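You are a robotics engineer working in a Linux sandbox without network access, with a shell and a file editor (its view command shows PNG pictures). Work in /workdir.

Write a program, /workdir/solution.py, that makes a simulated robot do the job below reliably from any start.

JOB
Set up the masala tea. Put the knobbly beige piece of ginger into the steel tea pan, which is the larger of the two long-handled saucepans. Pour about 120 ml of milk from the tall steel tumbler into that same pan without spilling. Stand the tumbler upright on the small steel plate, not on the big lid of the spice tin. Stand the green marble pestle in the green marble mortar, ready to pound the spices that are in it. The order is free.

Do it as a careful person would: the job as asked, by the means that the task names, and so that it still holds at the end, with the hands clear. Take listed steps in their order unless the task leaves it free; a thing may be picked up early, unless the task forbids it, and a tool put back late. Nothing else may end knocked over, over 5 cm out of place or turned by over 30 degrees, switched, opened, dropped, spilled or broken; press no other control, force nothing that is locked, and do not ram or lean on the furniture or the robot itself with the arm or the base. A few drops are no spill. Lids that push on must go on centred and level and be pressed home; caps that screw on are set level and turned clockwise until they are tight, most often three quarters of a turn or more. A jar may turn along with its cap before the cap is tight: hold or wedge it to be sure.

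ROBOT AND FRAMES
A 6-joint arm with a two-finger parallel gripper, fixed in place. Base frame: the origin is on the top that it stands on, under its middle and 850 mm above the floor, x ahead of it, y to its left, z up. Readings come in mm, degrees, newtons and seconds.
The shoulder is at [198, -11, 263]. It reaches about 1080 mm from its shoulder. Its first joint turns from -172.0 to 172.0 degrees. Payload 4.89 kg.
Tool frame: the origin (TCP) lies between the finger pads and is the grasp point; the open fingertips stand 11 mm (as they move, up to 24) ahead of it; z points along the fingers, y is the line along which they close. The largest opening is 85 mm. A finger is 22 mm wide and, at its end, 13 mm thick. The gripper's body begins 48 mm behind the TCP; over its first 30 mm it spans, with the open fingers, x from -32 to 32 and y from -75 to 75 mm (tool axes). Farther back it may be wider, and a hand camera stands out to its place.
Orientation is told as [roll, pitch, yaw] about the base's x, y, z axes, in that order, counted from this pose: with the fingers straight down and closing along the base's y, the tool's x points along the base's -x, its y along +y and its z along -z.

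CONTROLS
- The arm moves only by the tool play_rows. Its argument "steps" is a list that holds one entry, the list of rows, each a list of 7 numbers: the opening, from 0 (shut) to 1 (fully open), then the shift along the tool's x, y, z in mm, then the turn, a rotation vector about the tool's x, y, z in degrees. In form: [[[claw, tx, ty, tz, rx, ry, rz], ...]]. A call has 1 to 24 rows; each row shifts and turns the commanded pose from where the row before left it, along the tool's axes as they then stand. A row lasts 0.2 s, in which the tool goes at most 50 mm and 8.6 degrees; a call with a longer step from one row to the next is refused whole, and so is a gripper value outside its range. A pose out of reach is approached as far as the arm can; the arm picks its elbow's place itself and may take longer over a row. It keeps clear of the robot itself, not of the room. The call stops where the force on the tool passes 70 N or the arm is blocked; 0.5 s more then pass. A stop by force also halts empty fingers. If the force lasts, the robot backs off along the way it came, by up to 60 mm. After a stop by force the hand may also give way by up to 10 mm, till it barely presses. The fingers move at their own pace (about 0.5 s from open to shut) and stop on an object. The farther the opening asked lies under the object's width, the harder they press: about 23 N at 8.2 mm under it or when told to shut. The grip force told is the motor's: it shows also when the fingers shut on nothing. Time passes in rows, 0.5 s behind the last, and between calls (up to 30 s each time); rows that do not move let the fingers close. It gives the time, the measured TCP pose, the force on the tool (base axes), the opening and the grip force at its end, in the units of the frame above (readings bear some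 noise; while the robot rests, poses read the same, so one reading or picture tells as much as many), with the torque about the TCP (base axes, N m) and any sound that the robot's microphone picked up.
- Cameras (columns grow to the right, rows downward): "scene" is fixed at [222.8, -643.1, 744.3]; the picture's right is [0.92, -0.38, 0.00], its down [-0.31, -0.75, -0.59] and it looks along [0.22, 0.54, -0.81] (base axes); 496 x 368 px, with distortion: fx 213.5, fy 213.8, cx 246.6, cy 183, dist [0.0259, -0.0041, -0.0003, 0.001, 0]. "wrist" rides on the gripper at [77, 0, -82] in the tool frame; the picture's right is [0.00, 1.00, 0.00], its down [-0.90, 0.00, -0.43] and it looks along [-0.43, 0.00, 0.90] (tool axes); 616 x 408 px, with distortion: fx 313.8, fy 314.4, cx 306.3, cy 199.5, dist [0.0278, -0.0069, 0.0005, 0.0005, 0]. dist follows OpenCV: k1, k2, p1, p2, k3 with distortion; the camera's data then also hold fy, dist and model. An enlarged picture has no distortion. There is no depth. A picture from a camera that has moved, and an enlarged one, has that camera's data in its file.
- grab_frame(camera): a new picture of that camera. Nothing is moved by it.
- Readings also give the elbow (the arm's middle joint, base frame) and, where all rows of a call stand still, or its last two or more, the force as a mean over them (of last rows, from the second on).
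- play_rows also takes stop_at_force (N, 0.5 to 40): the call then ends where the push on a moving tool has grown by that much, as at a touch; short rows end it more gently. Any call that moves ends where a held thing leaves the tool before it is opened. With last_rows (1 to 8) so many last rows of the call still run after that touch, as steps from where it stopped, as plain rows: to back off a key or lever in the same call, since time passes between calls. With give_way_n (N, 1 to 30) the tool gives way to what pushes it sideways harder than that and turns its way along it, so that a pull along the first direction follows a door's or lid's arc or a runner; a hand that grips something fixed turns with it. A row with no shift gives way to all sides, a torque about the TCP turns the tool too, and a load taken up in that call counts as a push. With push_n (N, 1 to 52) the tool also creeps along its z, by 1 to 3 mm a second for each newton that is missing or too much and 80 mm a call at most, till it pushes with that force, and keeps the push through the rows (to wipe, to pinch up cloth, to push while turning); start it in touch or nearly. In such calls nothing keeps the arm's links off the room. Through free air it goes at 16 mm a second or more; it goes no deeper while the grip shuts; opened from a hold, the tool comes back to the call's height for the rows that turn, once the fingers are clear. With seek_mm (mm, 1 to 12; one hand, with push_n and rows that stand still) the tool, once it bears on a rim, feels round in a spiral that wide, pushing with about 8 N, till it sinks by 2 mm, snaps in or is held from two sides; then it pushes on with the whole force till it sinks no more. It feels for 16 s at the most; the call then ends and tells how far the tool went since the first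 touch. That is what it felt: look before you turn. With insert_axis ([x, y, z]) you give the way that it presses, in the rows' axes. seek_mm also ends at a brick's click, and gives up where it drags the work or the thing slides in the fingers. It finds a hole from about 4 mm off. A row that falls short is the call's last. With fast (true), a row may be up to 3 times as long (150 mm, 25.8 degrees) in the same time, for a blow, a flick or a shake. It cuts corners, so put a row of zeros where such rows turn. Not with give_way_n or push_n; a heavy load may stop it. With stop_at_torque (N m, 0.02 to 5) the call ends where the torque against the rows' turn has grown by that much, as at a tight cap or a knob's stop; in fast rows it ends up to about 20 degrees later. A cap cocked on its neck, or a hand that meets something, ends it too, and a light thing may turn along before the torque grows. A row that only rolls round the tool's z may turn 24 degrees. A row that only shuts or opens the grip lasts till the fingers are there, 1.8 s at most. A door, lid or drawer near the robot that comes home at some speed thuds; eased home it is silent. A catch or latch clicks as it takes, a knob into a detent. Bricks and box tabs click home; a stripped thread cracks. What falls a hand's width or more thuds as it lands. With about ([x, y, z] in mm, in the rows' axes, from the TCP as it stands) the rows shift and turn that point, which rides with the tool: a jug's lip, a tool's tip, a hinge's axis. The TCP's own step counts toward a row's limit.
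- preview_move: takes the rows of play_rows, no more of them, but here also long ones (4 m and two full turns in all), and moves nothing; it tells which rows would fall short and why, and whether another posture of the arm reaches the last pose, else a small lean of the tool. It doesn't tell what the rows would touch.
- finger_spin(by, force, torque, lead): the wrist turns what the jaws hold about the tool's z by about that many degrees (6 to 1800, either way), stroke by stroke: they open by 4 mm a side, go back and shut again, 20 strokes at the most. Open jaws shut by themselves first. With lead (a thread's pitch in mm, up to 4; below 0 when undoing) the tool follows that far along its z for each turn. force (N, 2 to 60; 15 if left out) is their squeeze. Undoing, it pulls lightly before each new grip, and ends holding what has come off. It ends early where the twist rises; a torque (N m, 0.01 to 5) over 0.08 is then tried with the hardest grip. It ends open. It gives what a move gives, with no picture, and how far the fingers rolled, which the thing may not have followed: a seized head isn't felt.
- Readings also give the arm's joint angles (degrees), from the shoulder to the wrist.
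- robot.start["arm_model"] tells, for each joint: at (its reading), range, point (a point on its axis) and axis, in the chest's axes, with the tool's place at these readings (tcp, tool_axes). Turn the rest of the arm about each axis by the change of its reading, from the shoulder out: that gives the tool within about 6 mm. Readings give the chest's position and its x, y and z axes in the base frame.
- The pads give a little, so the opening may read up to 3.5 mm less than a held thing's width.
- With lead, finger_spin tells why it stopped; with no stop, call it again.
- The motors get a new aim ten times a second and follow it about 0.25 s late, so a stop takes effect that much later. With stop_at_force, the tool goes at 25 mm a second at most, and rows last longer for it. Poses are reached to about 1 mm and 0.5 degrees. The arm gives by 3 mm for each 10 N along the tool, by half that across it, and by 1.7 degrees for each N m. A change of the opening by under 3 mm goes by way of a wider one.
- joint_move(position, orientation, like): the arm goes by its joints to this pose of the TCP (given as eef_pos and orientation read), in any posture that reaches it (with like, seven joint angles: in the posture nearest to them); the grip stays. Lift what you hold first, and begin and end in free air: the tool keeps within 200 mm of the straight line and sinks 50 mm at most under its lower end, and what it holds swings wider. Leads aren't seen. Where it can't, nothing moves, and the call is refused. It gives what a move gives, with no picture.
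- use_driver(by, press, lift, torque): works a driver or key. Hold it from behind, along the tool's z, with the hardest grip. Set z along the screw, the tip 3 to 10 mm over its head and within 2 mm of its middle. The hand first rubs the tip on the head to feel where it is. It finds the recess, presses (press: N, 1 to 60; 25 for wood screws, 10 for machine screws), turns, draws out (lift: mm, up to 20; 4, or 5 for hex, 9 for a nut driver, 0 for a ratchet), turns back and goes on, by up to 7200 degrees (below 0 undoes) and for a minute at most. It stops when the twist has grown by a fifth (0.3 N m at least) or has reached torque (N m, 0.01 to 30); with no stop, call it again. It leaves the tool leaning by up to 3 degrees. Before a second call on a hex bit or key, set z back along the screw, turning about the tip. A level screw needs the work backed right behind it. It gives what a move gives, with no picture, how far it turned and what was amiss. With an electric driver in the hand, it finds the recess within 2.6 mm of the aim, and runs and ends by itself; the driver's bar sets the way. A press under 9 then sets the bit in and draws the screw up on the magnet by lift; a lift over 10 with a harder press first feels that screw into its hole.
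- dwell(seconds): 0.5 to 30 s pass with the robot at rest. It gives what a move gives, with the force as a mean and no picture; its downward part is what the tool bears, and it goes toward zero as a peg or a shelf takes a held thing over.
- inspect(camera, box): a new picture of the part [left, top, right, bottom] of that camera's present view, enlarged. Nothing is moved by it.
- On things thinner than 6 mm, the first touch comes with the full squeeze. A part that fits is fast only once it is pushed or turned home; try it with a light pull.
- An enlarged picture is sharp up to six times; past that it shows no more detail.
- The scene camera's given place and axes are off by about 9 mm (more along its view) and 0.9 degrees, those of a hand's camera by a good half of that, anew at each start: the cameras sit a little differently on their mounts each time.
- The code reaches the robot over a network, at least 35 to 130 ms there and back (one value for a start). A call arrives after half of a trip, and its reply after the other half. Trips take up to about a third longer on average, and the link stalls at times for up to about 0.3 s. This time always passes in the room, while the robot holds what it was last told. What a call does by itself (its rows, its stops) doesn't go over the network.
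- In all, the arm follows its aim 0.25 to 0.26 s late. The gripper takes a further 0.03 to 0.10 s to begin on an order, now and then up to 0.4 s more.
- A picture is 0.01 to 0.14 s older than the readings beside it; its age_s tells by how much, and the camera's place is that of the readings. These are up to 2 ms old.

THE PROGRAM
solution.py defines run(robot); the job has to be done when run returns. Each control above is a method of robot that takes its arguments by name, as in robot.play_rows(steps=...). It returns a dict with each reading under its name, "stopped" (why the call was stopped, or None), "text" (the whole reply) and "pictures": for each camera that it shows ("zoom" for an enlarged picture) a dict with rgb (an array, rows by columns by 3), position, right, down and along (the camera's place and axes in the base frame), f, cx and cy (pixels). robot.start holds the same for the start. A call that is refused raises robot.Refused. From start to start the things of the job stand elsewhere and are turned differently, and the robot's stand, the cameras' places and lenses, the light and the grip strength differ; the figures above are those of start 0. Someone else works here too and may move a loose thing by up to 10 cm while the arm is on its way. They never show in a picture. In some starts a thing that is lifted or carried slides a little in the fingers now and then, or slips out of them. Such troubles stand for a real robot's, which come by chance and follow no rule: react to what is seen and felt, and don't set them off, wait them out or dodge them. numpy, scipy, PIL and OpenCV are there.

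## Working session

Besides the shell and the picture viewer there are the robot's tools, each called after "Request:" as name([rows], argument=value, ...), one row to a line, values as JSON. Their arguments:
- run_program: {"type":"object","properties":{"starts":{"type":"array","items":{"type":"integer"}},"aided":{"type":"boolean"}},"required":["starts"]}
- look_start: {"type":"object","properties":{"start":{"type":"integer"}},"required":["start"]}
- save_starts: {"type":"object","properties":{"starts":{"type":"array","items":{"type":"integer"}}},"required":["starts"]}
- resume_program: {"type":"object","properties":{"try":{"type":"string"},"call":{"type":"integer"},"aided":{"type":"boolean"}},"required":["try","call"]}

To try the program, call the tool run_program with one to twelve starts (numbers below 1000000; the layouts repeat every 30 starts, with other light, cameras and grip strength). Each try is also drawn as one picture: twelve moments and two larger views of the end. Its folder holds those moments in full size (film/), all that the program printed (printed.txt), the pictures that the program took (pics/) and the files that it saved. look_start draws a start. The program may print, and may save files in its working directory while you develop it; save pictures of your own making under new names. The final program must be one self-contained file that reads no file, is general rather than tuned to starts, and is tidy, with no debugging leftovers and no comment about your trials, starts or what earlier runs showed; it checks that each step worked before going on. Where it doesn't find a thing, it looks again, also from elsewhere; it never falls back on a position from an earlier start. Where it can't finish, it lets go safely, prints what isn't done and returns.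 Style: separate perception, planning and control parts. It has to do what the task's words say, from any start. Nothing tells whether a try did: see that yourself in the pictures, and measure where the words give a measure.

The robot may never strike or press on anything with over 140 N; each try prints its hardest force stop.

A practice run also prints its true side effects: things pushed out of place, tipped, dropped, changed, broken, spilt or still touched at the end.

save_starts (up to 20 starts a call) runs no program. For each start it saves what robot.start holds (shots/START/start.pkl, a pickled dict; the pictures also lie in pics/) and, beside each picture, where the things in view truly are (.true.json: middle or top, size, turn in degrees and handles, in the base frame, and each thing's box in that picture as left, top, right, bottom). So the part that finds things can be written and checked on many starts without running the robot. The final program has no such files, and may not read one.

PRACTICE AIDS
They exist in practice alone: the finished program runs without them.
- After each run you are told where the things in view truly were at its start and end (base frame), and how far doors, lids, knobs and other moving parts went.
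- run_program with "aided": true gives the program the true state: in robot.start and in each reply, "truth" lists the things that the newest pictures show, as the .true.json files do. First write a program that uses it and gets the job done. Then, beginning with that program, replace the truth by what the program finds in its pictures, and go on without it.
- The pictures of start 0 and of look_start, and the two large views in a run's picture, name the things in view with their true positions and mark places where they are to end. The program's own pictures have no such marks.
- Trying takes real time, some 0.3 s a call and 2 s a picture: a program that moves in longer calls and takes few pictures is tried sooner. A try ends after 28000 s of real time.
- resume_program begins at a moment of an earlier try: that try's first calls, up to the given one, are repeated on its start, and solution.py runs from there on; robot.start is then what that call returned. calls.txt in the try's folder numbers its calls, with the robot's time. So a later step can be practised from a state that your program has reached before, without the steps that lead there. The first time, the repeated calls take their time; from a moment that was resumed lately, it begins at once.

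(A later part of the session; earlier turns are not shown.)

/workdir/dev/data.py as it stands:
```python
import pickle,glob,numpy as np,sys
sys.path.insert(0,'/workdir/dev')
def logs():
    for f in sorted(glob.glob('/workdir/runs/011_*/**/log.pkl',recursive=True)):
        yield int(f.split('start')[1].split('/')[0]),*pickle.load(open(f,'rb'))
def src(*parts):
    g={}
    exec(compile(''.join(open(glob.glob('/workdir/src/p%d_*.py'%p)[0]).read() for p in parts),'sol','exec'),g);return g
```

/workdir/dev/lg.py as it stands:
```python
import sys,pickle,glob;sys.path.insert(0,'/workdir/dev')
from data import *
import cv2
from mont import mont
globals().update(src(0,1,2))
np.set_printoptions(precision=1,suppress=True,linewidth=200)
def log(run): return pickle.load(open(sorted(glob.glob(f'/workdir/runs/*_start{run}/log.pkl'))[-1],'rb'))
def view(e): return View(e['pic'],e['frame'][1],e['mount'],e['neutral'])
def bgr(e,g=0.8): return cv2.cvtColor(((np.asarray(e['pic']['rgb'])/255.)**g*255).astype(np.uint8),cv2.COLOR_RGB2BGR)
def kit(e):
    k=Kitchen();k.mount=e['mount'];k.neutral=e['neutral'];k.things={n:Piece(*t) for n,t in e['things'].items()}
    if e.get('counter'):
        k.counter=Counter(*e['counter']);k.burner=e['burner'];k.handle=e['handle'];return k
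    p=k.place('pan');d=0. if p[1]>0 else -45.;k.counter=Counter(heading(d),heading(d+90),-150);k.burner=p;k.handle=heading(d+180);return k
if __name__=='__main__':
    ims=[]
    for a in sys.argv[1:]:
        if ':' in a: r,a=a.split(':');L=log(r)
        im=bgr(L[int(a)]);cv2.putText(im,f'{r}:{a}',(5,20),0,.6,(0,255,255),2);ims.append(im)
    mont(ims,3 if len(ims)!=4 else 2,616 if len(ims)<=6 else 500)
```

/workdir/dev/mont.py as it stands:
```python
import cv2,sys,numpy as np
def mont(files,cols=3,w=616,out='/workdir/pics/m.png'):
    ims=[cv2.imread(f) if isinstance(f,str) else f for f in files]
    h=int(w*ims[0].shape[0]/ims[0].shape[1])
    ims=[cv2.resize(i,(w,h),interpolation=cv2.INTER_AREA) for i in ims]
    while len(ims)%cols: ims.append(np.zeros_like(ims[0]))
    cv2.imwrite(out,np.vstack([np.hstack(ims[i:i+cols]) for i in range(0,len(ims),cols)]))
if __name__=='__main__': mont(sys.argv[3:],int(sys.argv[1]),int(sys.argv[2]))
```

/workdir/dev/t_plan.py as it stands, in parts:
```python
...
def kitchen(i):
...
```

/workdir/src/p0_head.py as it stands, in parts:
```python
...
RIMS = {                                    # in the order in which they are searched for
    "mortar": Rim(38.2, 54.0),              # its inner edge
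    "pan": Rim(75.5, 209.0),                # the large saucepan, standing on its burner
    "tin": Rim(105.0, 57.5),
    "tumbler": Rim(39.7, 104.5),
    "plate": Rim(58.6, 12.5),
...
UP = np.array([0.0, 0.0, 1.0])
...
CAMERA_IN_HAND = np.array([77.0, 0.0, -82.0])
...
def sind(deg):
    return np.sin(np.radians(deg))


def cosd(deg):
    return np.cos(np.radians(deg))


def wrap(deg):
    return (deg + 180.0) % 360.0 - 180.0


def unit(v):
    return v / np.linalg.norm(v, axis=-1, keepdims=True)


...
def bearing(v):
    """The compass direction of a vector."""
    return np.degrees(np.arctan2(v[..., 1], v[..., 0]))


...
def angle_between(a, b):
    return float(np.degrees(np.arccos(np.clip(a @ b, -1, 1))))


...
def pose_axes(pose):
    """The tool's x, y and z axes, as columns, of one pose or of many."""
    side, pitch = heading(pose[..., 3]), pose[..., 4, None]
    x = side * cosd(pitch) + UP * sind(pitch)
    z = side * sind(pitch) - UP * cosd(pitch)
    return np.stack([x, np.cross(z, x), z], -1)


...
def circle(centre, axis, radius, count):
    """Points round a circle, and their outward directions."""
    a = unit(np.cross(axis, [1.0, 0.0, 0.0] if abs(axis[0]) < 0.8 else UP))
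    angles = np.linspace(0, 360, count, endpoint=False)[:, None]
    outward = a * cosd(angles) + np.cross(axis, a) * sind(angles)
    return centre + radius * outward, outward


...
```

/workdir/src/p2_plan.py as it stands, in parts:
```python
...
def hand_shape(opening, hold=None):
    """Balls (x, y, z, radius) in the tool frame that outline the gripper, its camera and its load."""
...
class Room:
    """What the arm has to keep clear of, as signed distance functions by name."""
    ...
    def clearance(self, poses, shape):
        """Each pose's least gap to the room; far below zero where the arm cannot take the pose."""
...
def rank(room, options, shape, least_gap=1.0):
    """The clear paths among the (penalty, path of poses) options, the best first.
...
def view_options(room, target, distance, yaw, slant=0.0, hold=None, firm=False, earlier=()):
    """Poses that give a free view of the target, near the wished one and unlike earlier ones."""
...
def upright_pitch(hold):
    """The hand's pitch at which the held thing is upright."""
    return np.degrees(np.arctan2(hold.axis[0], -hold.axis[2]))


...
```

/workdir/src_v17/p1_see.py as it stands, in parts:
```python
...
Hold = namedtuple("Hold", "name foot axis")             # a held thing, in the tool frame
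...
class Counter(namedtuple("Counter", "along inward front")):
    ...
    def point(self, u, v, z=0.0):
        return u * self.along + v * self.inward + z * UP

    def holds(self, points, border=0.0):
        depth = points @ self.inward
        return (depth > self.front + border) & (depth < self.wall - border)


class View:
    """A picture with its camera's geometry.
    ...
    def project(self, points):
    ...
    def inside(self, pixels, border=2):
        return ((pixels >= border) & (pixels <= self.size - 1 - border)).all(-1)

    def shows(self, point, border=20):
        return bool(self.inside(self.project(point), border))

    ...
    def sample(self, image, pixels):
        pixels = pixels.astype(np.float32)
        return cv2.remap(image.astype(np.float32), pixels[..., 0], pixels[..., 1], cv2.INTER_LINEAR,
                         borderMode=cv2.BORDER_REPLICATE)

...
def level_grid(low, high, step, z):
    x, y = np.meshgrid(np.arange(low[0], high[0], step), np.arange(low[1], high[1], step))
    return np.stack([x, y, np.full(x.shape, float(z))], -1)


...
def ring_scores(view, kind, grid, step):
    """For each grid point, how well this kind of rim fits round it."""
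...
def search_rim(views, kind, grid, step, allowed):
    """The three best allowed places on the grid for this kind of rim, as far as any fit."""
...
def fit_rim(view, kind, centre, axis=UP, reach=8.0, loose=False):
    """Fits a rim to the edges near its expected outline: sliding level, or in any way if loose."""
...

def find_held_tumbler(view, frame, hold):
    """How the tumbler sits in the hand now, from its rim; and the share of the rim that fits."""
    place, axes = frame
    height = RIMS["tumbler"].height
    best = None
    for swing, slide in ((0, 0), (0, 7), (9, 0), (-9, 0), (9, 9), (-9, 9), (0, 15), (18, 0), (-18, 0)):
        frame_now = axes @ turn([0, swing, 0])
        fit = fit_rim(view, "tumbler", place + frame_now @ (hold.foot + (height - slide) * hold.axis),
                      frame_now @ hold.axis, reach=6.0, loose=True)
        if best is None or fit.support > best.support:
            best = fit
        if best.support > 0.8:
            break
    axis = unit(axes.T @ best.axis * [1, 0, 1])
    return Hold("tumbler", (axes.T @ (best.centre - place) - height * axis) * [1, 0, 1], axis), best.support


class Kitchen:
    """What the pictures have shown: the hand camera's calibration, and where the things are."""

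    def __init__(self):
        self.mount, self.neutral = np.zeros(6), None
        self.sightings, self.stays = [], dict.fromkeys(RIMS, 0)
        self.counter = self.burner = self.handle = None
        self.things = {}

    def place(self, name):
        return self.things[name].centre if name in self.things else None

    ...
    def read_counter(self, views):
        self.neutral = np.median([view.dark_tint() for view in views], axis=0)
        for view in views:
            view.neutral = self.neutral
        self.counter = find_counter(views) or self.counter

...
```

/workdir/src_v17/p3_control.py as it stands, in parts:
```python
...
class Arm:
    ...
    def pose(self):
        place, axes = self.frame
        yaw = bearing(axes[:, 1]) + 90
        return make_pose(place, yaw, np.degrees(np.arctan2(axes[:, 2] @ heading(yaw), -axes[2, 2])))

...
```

```bash
cd /workdir; for s in 123 121 141; do echo == $s; grep -E "VARIANT|mid|^x" runs/019_start$s/dbg.txt | python3 -c "
import sys,re
for l in sys.stdin:
    if 'mid' not in l: print('\n'+l.strip(),end=': ');continue
    m=re.match(r'\s*(\w+)\s+mid \[\s*(\S+)\s+(\S+)\s+(\S+)\s*\] tilt (\S+) hand (\S+) yaw \S+ w (\S+) N (\S+)',l)
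    if m[1]=='grip': print('N',m[8],end=' ')
    print(f'{m[1][0]}({m[2]},{m[4]} t{m[5]}/{m[6]} w{m[7]})',end=' ')
"; echo; done
```

```text
== 123

VARIANT 48 None: N 35.2 g(-3.2,5.6 t0/0.3 w69.6) p(-2.9,6.3 t28/27.9 w69.2) t(-2.8,6.3 t28/28.2 w69.2) h(-2.8,6.4 t0/0.3 w69.2) p(-3.4,6.3 t28/28.3 w69.2) t(-3.2,6.3 t28/28.2 w69.2) h(1.,6.6 t1/0.4 w67.7) p(3.9,5.8 t27/28.0 w67.0) t(4.3,6.8 t27/28.1 w67.0) h(8.7,6.3 t0/0.1 w66.0) p(9.5,6.1 t28/28.2 w66.0) t(8.9,6.6 t28/28.4 w66.0) h(13.8,5.8 t0/0.5 w65.0) e(13.8,5.8 t0/0.5 w65.0) 
VARIANT 48 5.0: N 10.2 g(-1.8,4.5 t0/0.3 w67.9) p(-2.6,4.5 t28/27.9 w67.9) t(-2.7,7.7 t27/28.1 w67.9) h(-2.6,7.8 t1/0.3 w67.9) p(-2.9,8.1 t27/28.1 w67.9) t(-2.5,7.4 t27/28.1 w67.9) h(-2.6,7.9 t1/0.3 w67.9) p(-5.3,12.5 t29/28.2 w68.4) t(-2.6,19.7 t27/28.3 w68.4) h(-3.3,22.8 t3/0.3 w68.4) p(-4.5,24.7 t33/28.2 w68.8) t(-4.7,24.6 t33/28.2 w68.8) h(-5.4,24.6 t5/0.5 w68.8) e(-5.4,24.6 t5/0.5 w68.8) 
VARIANT 34 5.0: N 11.1 g(-16.1,8.8 t0/0.3 w71.0) p(-16.7,8.1 t28/28.3 w71.0) t(-14.6,17.8 t20/28.2 w71.0) h(-14.8,18. t8/0.6 w71.0) p(-15.1,17.7 t20/28.2 w71.0) t(-14.8,17.6 t20/28.3 w71.0) h(-14.6,18.1 t8/0.5 w71.0) p(-16.,23.1 t24/28.0 w71.2) t(-16.3,22.7 t24/27.9 w71.2) h(-16.5,23.1 t4/0.4 w71.2) p(-16.6,22.8 t24/28.1 w71.2) t(-16.8,23.2 t24/28.3 w71.2) h(-16.7,27.5 t2/0.5 w71.2) e(-16.7,27.5 t2/0.5 w71.2) 
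VARIANT 34 None: N 35.1 g(-16.8,7.3 t0/0.4 w72.4) p(-17.7,8.5 t28/28.3 w72.4) t(-17.3,8.4 t28/28.1 w72.4) h(-17.7,8.3 t1/-0.1 w72.4) p(-17.9,8.2 t28/28.6 w72.4) t(-16.9,10.6 t27/28.7 w71.3) h(-16.3,10.2 t2/-0.2 w70.2) p(-16.2,9.5 t27/28.6 w71.0) t(-16.1,10.3 t27/28.7 w71.0) h(-16.5,10. t1/0.1 w71.0) p(-11.6,9. t27/28.5 w70.1) t(-11.9,9.3 t27/28.4 w70.1) h(-12.2,10. t1/0.2 w70.1) e(-12.2,10. t1/0.2 w70.1) 
== 121

VARIANT 48 None: N 33.8 g(-2.5,5.2 t0/0.1 w69.1) p(-2.6,6.2 t28/27.9 w67.9) t(-2.8,5.7 t28/28.3 w67.9) h(-2.5,5.8 t1/-0.0 w67.9) p(-2.5,5.9 t28/28.1 w67.9) t(-3.2,6.2 t28/28.3 w67.9) h(5.5,5.8 t0/0.4 w66.1) p(5.4,6.5 t28/28.4 w66.1) t(10.2,6.2 t27/28.3 w65.6) h(9.6,6.7 t1/0.3 w65.6) p(9.3,5.7 t27/28.3 w65.8) t(9.3,6.2 t27/28.2 w65.8) h(9.5,6.4 t1/0.4 w65.8) e(9.5,6.4 t1/0.4 w65.8) 
VARIANT 48 5.0: N 8.3 g(-2.1,5.8 t0/0.3 w68.0) p(-6.3,7.7 t29/28.2 w68.8) t(-5.8,8. t29/28.5 w68.8) h(-9.5,17.4 t1/0.5 w69.6) p(-9.5,17.3 t28/28.3 w69.6) t(-9.4,17.8 t28/28.4 w69.6) h(-9.3,17.5 t0/0.2 w69.6) p(-8.2,24.8 t26/28.3 w69.6) t(-7.8,24.8 t26/28.4 w69.6) h(-9.,24.9 t1/0.2 w69.6) p(-9.2,25.5 t29/28.1 w69.6) t(-9.3,25. t29/28.5 w69.6) h(-9.3,24.8 t1/0.2 w69.6) e(-9.3,24.8 t1/0.2 w69.6) 
VARIANT 34 5.0: N 8.1 g(-16.3,9.3 t0/0.2 w70.7) p(-17.1,10. t26/28.0 w70.7) t(-17.,10.5 t26/28.3 w70.7) h(-23.9,17. t2/0.8 w72.3) p(-24.1,16.6 t29/28.2 w72.3) t(-24.1,17.5 t29/28.4 w72.3) h(-25.1,16.9 t2/0.7 w72.3) p(-24.4,17. t30/28.5 w72.3) t(-24.6,17.4 t29/28.4 w72.3) h(-22.9,24.4 t3/0.6 w72.3) p(-22.7,24.8 t25/28.1 w72.3) t(-23.9,24.3 t25/28.4 w72.3) h(-23.8,24.4 t2/0.7 w72.3) e(-23.8,24.4 t2/0.7 w72.3) 
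VARIANT 34 None: N 34.7 g(-16.1,8.4 t0/0.7 w71.9) p(-16.1,8.5 t28/28.8 w72.6) t(-16.7,8.8 t28/28.7 w72.6) h(-17.3,8.9 t1/-0.2 w72.6) p(-16.5,9. t28/28.6 w72.6) t(-16.8,8.9 t28/28.9 w72.6) h(-17.5,9. t1/-0.2 w72.6) p(-17.3,9.2 t28/28.5 w72.6) t(-17.3,9.3 t28/28.8 w72.6) h(-16.8,9.1 t1/-0.0 w71.7) p(-17.2,9.4 t28/28.5 w71.7) t(-17.1,10. t27/28.8 w71.7) h(-13.2,9.8 t2/-0.0 w70.2) e(-13.2,9.8 t2/-0.0 w70.2) 
== 141

VARIANT 48 None: N 26.8 g(-2.6,6.1 t0/-0.2 w70.0) p(-3.6,5.2 t28/27.4 w70.0) t(-3.4,5.1 t28/27.8 w70.0) h(-3.6,5.7 t0/-0.1 w70.0) p(-3.7,5.5 t28/27.5 w70.0) t(-3.3,6. t28/27.7 w70.0) h(-4.1,5.5 t0/-0.1 w70.0) p(-3.6,5.5 t28/27.6 w70.0) t(-4.4,5.3 t28/27.6 w70.0) h(-4.1,6.1 t0/0.1 w70.0) p(-4.2,5.6 t27/27.3 w70.0) t(-3.7,5.9 t28/27.9 w70.0) h(-4.5,5.2 t0/-0.1 w70.0) e(-4.5,5.2 t0/-0.1 w70.0) 
VARIANT 48 5.0: N 12.0 g(-2.1,4.9 t0/-0.1 w68.5) p(-3.,4.4 t28/27.8 w68.9) t(-3.,4.4 t28/28.2 w68.9) h(-2.4,4.8 t0/0.1 w68.9) p(-3.2,5. t28/28.1 w68.9) t(-3.5,4.8 t28/28.1 w68.9) h(-3.2,4.6 t0/-0.1 w68.9) p(-3.4,5.4 t28/28.0 w68.9) t(-3.8,5.1 t28/28.1 w68.9) h(-3.3,5.1 t0/0.0 w68.9) p(-3.7,5.3 t27/27.7 w68.9) t(-3.8,4.7 t28/28.1 w68.9) h(-3.7,5.5 t0/-0.0 w68.9) e(-3.7,5.5 t0/-0.0 w68.9) 
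VARIANT 34 5.0: N 12.6 g(-15.7,8.1 t0/0.1 w71.3) p(-16.4,9.3 t26/28.0 w71.3) t(-15.3,12.3 t21/28.6 w70.9) h(-15.3,12.8 t8/0.2 w70.9) p(-16.2,12.4 t21/28.3 w70.9) t(-15.7,12. t21/28.4 w70.9) h(-16.,12.4 t8/0.2 w70.9) p(-16.1,12.7 t21/28.1 w71.3) t(-15.9,12.6 t21/28.5 w71.3) h(-16.2,12.7 t8/0.1 w71.3) p(-16.4,12.6 t21/28.2 w71.3) t(-16.2,12.4 t21/28.4 w71.3) h(-16.7,12.5 t8/0.1 w71.3) e(-16.7,12.5 t8/0.1 w71.3) 
VARIANT 34 None: N 29.4 g(-16.2,8.3 t1/-0.1 w71.1) p(-16.5,8.2 t28/27.9 w71.1) t(-16.3,8.5 t28/28.4 w71.1) h(-16.7,8.1 t1/0.1 w71.1) p(-17.2,7.7 t28/28.2 w71.1) t(-16.8,8.7 t28/28.2 w71.1) h(-17.4,7.8 t1/-0.2 w71.1) p(-17.5,8. t28/27.9 w71.1) t(-17.6,7.8 t28/28.1 w71.1) h(-17.4,8.5 t1/-0.1 w71.1) p(-17.6,7.5 t28/27.9 w71.1) t(-18.,8.6 t28/28.3 w71.1) h(-17.5,8.3 t1/0.0 w71.1) e(-17.5,8.3 t1/0.0 w71.1) 
```

```bash
cd /workdir; for s in 016_start92 016_start93 016_start94 018_start120 018_start121 018_start122 018_start123 018_start141 018_start148; do echo -n "$s: "; grep -E "dwell|pour_once|take tumbler" runs/$s/dbg.txt | python3 -c "
import sys,re
for l in sys.stdin:
    if 'dwell' in l: print(round(-float(l.replace(']',' ').split()[-1])),end=' ')
    else: print('|P|' if 'pour' in l else '|T|',end=' ')
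"; echo; done; python3 dev/lg.py 123:20 22 26 30 34 38 141:22 148:22 121:36
```

```text
016_start92: -1 -6 |T| 283 283 284 279 233 236 |P| 231 229 180 177 |P| 176 173 176 167 |P| -3 0 |T| 174 175 177 170 160 157 |P| 
016_start93: -1 1 |T| 284 286 285 289 164 165 |P| 
016_start94: 3 0 |T| 288 280 287 279 164 171 |P| 
018_start120: -4 -2 |T| 281 284 285 284 |P| 
018_start121: -2 -4 |T| 287 280 285 284 |P| 2 -3 |T| 282 285 279 281 159 160 |P| 
018_start122: 5 -2 |T| 280 281 282 277 -1 -3 |T| 283 285 280 276 168 166 |P| 163 169 161 161 |P| |T| |T| |T| |T| 
018_start123: -2 -1 |T| 283 284 281 278 179 179 |P| 171 172 162 159 |P| 158 162 157 161 |P| 152 158 156 153 |P| 146 153 146 148 |P| 
018_start141: 0 -3 |T| 286 278 281 282 161 158 |P| 
018_start148: -6 -2 |T| 284 279 285 279 161 165 |P| 
```

View /workdir/pics/m.png

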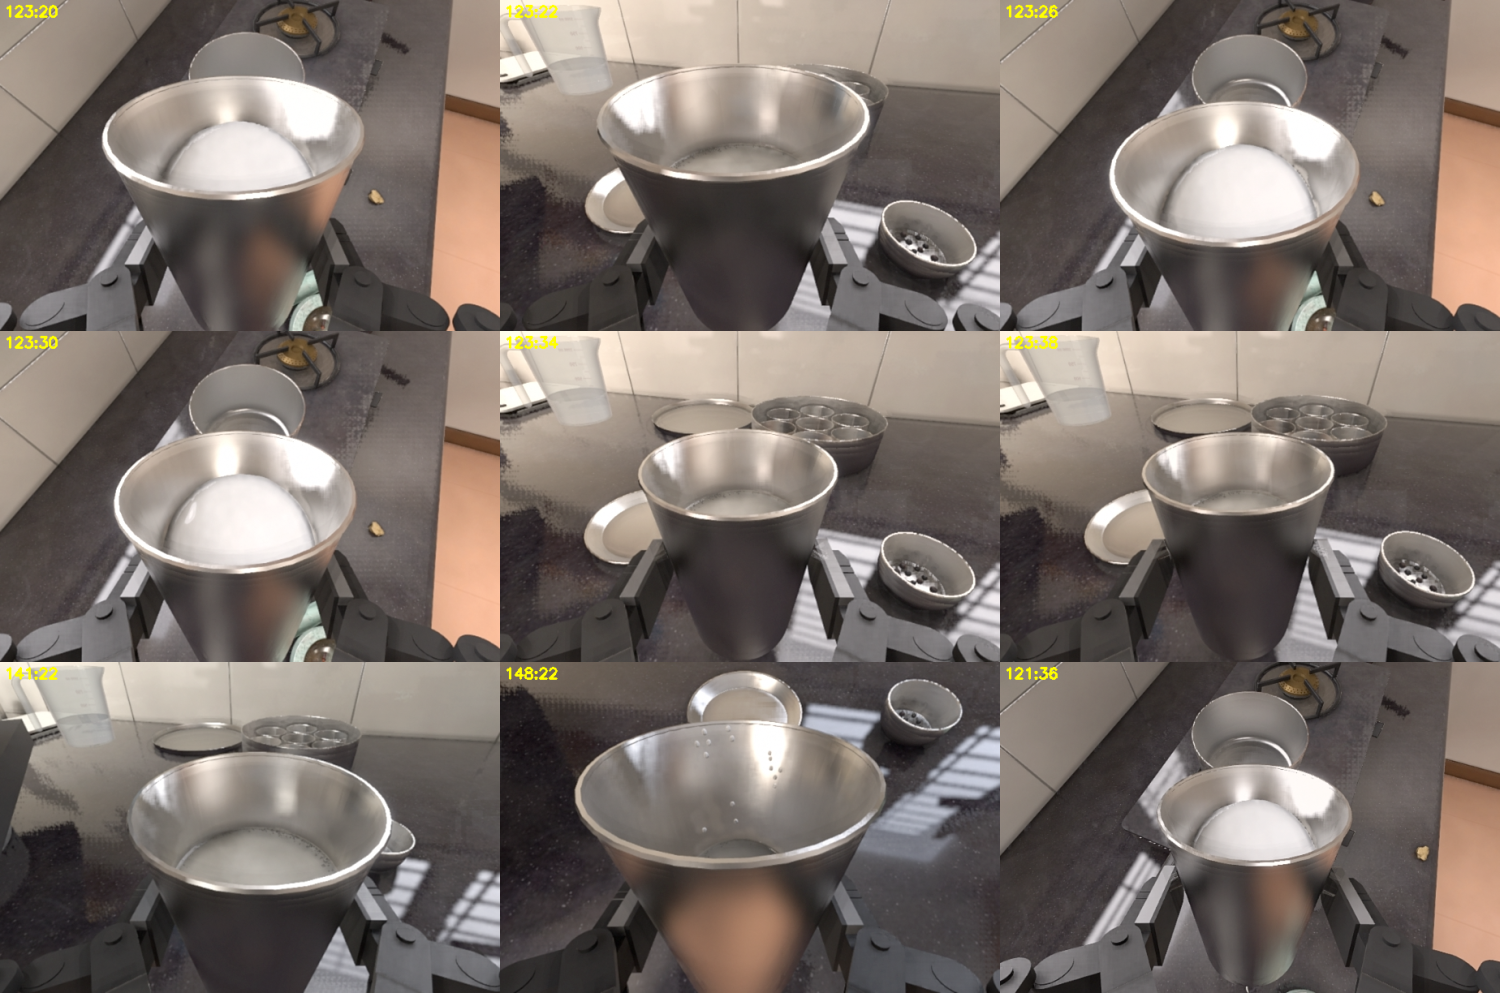

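```bash
cd /workdir; export OMP_NUM_THREADS=1 OPENBLAS_NUM_THREADS=1; sed -i "s|^def log(run): .*|def log(run): return pickle.load(open(sorted(glob.glob(f'/workdir/runs/{run}/log.pkl' if '_' in str(run) else f'/workdir/runs/*_start{run}/log.pkl'))[-1],'rb'))|" dev/lg.py; python3 dev/lg.py 018_start122:0 1 2 3 4 5; cat > dev/t_sv.py <<'E'
import sys;sys.path.insert(0,'/workdir/dev')
from lg import *
L=log('018_start122');V=[view(e) for e in L[:6]];k=Kitchen();k.read_counter(V[:2])
kind='pan';step=2.;middle=k.counter.point(650,k.counter.front+330);span=620
grid = level_grid(middle[:2] - span, middle[:2] + span, step, RIMS[kind].height)
allowed = k.counter.holds(grid, -30) & (np.abs(grid[..., :2] - [20, 0]) > [140, 200]).any(-1)
S=np.array([ndimage.maximum_filter(ring_scores(v, kind, grid, step), 7) for v in V])
for p in search_rim(V,kind,grid,step,allowed)+[np.array([827.,-516,209])]:
    i=np.unravel_index(np.argmin(np.linalg.norm(grid-p,axis=-1)),grid.shape[:2])
    print(p,(S[:,i[0],i[1]]*100).round(),[round(fit_rim(v,kind,p,reach=12).support*100) if v.shows(p,8) else None for v in V])
print(L[-1]['mount'])
E
python3 dev/t_sv.py
```

```text
[ 830.4 -514.6  209. ] [ 0.  8.  0.  0. 71. 46.] [None, None, None, None, 98, 0]
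[560.4 -72.6 209. ] [23.  8. 85.  0.  0.  0.] [26, None, 100, None, None, None]
[ 538.4 -104.6  209. ] [61. 45.  8.  0.  0.  0.] [98, None, 0, None, None, None]
[ 827. -516.  209.] [ 0.  9. -0.  0. 73. 31.] [None, None, None, None, 98, 0]
[-12.3   0.9   8.9   0.4  -0.2  -0.6]
```

View /workdir/pics/m.png

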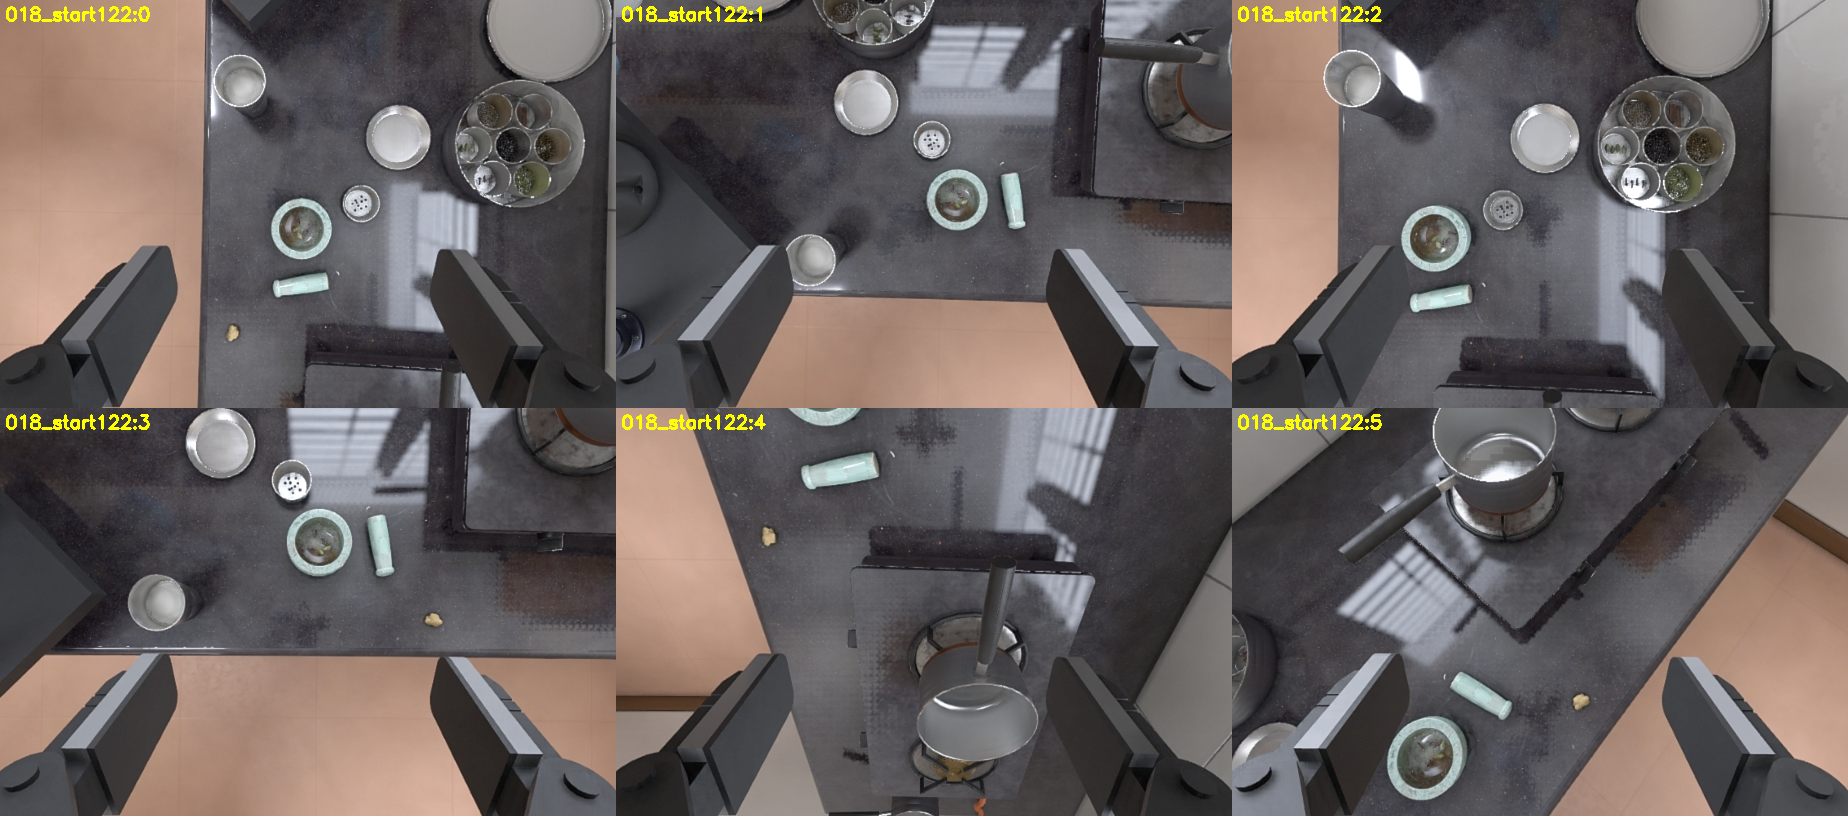

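```bash
cd /workdir; export OMP_NUM_THREADS=1 OPENBLAS_NUM_THREADS=1; cat > dev/t_sv2.py <<'E'
import sys;sys.argv=['x','0'];sys.path.insert(0,'/workdir/dev')
from t_plan import *
def fake(pose):
    A=pose_axes(pose);eye=pose[:3]+A@CAMERA_IN_HAND
    pic=dict(rgb=np.zeros((408,616,3),np.uint8)+50,f=314,cx=306,cy=200,position=eye,right=A@[0,1,0],down=A@[-.902,0,-.43],along=A@[-.43,0,.902])
    return View(pic,neutral=np.ones(3))
def free(v,P):
    px=v.project(P);fing=(px[:,1]>235)&(np.abs(px[:,0]-306)>125)&(np.abs(px[:,0]-306)<190+(px[:,1]-235)*1.3)
    return v.inside(px,6)&~fing
seen=set()
for i in range(30):
    k=kitchen(i);c=k.counter;p=k.place('pan');key=(int(p@c.along),int(p@c.inward+150))
    if key in seen: continue
    seen.add(key);al,inw=bearing(c.along),bearing(c.inward);K=Kitchen();K.counter=c
    for aside in (0,30,-30):
        o=[]
        for u, v, z, distance, yaw, slant in ((510, 350,0, 560, al + 180, 0), (560, 90,0, 560, inw, 0),(900, 300,0, 560, al + 180, -18), (860, 220,0, 560, al + 40, 15),(890,270,0,580,al+35,22),(900,280,0,590,al+30,24)):
            t=c.point(u+aside,c.front+v,z);P=rank(Room(K),view_options(Room(K),t,distance,yaw+aside,slant,None,True),hand_shape(85))[0][0];V=fake(P)
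            strip=np.array([c.point(a,c.front+b) for a in range(700,1101,50) for b in (20,70,120,160)])
            o.append(f"{free(V,circle(p,UP,75.5,40)[0]).mean():.2f}/{free(V,circle(k.place('tin'),UP,105,40)[0]).mean():.2f}/{free(V,strip).mean():.2f} g{Room(k).clearance(P[None],hand_shape(85))[0]:.0f} y{wrap(P[3]-yaw-aside):.0f} p{P[4]-25.5-slant:.0f}")
        print(i,key,aside,' | '.join(o))
E
python3 dev/t_sv2.py
```

```text
0 (949, 369) 0 0.00/1.00/0.11 g143 y0 p0 | 0.00/0.00/0.81 g136 y0 p0 | 1.00/0.00/0.92 g143 y0 p-15 | 0.70/0.28/1.00 g128 y0 p0 | 1.00/0.17/0.97 g126 y0 p0 | 1.00/0.10/0.94 g127 y0 p0
0 (949, 369) 30 0.00/0.78/0.28 g139 y0 p0 | 0.00/0.00/0.39 g139 y0 p0 | 1.00/0.00/0.92 g143 y0 p-15 | 0.70/0.45/0.92 g127 y0 p0 | 1.00/0.40/0.89 g124 y0 p0 | 1.00/0.35/0.89 g123 y0 p0
0 (949, 369) -30 0.00/1.00/0.17 g140 y0 p0 | 0.00/0.35/1.00 g133 y0 p0 | 0.72/0.00/0.94 g143 y0 p0 | 0.82/0.00/1.00 g136 y0 p0 | 1.00/0.00/0.94 g137 y-20 p0 | 1.00/0.00/0.92 g130 y20 p0
4 (950, 370) 0 0.00/1.00/0.11 g143 y0 p0 | 0.00/0.00/0.81 g135 y0 p0 | 1.00/0.00/0.92 g143 y0 p0 | 0.70/0.28/1.00 g128 y0 p0 | 1.00/0.17/0.97 g127 y0 p0 | 1.00/0.10/0.94 g127 y0 p0
4 (950, 370) 30 0.00/0.78/0.28 g139 y0 p0 | 0.00/0.00/0.39 g139 y0 p0 | 1.00/0.00/0.92 g143 y0 p-15 | 0.70/0.45/0.92 g127 y0 p0 | 1.00/0.40/0.89 g124 y0 p0 | 1.00/0.35/0.89 g123 y0 p0
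4 (950, 370) -30 0.00/1.00/0.17 g139 y0 p0 | 0.00/0.35/1.00 g133 y0 p0 | 0.72/0.00/0.94 g143 y0 p0 | 0.82/0.00/1.00 g138 y0 p0 | 1.00/0.00/0.94 g133 y-20 p0 | 1.00/0.00/0.92 g131 y20 p0
9 (899, 370) 0 0.00/1.00/0.11 g143 y0 p0 | 0.07/0.00/0.81 g136 y0 p0 | 1.00/0.00/0.92 g143 y0 p-15 | 1.00/0.00/1.00 g128 y0 p0 | 1.00/0.05/0.97 g126 y0 p0 | 1.00/0.00/0.94 g127 y0 p0
9 (899, 370) 30 0.00/0.82/0.28 g139 y0 p0 | 0.12/0.00/0.39 g139 y0 p0 | 1.00/0.00/0.92 g143 y0 p-15 | 0.82/0.30/0.92 g127 y0 p0 | 1.00/0.23/0.89 g124 y0 p0 | 1.00/0.12/0.89 g123 y0 p0
9 (899, 370) -30 0.00/1.00/0.17 g140 y0 p0 | 0.00/0.42/1.00 g133 y0 p0 | 0.90/0.00/0.94 g143 y0 p0 | 1.00/0.00/1.00 g136 y0 p0 | 1.00/0.00/0.94 g137 y-20 p0 | 1.00/0.00/0.92 g130 y20 p0
27 (900, 369) 0 0.00/1.00/0.11 g143 y0 p0 | 0.07/0.00/0.81 g136 y0 p0 | 1.00/0.00/0.92 g143 y0 p-15 | 1.00/0.00/1.00 g128 y0 p0 | 1.00/0.05/0.97 g126 y0 p0 | 1.00/0.00/0.94 g127 y0 p0
27 (900, 369) 30 0.00/0.82/0.28 g139 y0 p0 | 0.12/0.00/0.39 g139 y0 p0 | 1.00/0.00/0.92 g143 y0 p-15 | 0.82/0.30/0.92 g127 y0 p0 | 1.00/0.23/0.89 g124 y0 p0 | 1.00/0.12/0.89 g123 y0 p0
27 (900, 369) -30 0.00/1.00/0.17 g140 y0 p0 | 0.00/0.42/1.00 g133 y0 p0 | 0.90/0.00/0.94 g143 y0 p0 | 1.00/0.00/1.00 g136 y0 p0 | 1.00/0.00/0.94 g137 y-20 p0 | 1.00/0.00/0.92 g130 y20 p0
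```

```bash
cd /workdir; export OMP_NUM_THREADS=1 OPENBLAS_NUM_THREADS=1; python3 - <<'E'
p='/workdir/src/p1_see.py';s=open(p).read()
def cut(a,b,new):
    global s
    i=s.index(a);s=s[:i]+new+s[s.index(b,i):]
cut('def find_held_tumbler','class Kitchen','''def find_held_tumbler(view, frame):
    """How the tumbler sits in the hand, however it has slid or swung; and the share of its rim that fits."""
    place, axes = frame
    radius, height = RIMS["tumbler"]
    pitch, above, ahead = np.reshape(np.meshgrid(np.arange(48.0, 100.0, 3.0), np.arange(18.0, 76.0, 1.5),
                                                 np.arange(-2.0, 25.0, 1.5)), (3, -1, 1))
    ups = axes[:, 0] * sind(pitch) - axes[:, 2] * cosd(pitch)
    forwards = np.cross(ups, axes[:, 1])
    centres = place + above * ups + ahead * forwards
    angles = np.arange(0.0, 360.0, 12.0)[:, None]
    outward = forwards[:, None] * cosd(angles) + axes[:, 1] * sind(angles)
    light = cv2.GaussianBlur(view.light, (0, 0), 1.5)
    inner, outer = (view.project(centres[:, None] + r * outward) for r in (radius - 1.2, radius + 1.6))
    steps = np.clip(view.sample(light, inner) - view.sample(light, outer), -0.25, 0.25)
    scores = (steps * view.inside(outer)).mean(1)
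    fits = [fit_rim(view, "tumbler", centres[i], ups[i], reach=3.0, loose=True) for i in np.argsort(-scores)[:4]]
    best = max(fits, key=lambda fit: fit.support)
    axis = unit(axes.T @ best.axis * [1, 0, 1])
    return Hold("tumbler", (axes.T @ (best.centre - place) - height * axis) * [1, 0, 1], axis), best.support


''')
open(p,'w').write(s)
E
cat > dev/t_held.py <<'E'
import sys,time;sys.path.insert(0,'/workdir/dev')
from lg import *
E=[]
for r in ('019_start121','019_start123','019_start141'):
    for i,e in enumerate(log(r)):
        if 'truth' not in e or i%2: continue
        t=time.time();h,s=find_held_tumbler(view(e),e['frame']);P,A=e['frame'];T=e['truth']
        mid=A.T@(np.array(T['centre'])-P);err=h.foot+52.6*h.axis-mid
        tilt=angle_between(A@h.axis,UP)
        E.append((*err[[0,2]],tilt-T['tilt'] if T['tilt']>15 else np.nan,s))
        if s<.7 or np.abs(err[[0,2]]).max()>2.5 or (T['tilt']>15 and abs(tilt-T['tilt'])>1.6): print(r,i,mid,err,f'tilt {tilt:.1f} {T["tilt"]} s{s:.2f} t{time.time()-t:.1f}')
E=np.array(E);print(len(E),np.nanmean(E,0)*10,np.nanstd(E,0)*10)
for r,I in (('018_start120',(18,19,21,22)),('018_start121',(21,23,24,25,37)),('018_start122',(27,28,31,32,33,34)),('018_start148',(23,)),('016_start92',(22,23,26,30))):
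    L=log(r)
    for i in I:
        e=L[i];h,s=find_held_tumbler(view(e),e['frame']);print(r,i,h.foot+52.6*h.axis,f'{upright_pitch(h):.1f} {s:.2f}')
E
python3 dev/t_held.py
```

```text
019_start123 54 [-16.7  -0.4  27.5] [-0.4  0.4  2.8] tilt 2.9 2 s0.85 t0.4
84 [-3.5  6.1 -2.   9. ] [3.8 6.9 5.2 0.5]
018_start120 18 [-3.3  0.   7.6] 78.9 0.90
018_start120 19 [-32.8  -0.    9.7] 81.3 0.91
018_start120 21 [-34.2  -0.   12.5] 80.3 0.83
018_start120 22 [-27.   -0.   11.1] 77.9 0.97
018_start121 21 [-3.7  0.   6.8] 78.5 0.88
018_start121 23 [-33.2   0.    8.7] 82.2 0.89
018_start121 24 [-33.5   0.    7.1] 83.5 0.78
018_start121 25 [-31.1   0.   11.5] 78.4 0.94
018_start121 37 [5.7 0.  5.4] 78.5 0.75
018_start122 27 [-2.9 -0.   6.1] 79.1 0.95
018_start122 28 [18.7  0.   5.5] 78.1 0.93
018_start122 31 [18.5 -0.   5.6] 78.0 0.94
018_start122 32 [ 3.7  0.  15.9] 58.9 0.24
018_start122 33 [ 7.5 -0.   9. ] 80.9 0.16
018_start122 34 [43.6  0.  34.2] 12.5 0.29
018_start148 23 [ 8.6 -0.   6.4] 77.7 0.69
016_start92 22 [-16.1   0.    8.3] 79.0 0.85
016_start92 23 [-14.7  -0.   13.2] 69.6 0.94
016_start92 26 [-15.   -0.   13.2] 69.7 0.92
016_start92 30 [-14.4  -0.   13.3] 69.5 0.96
```

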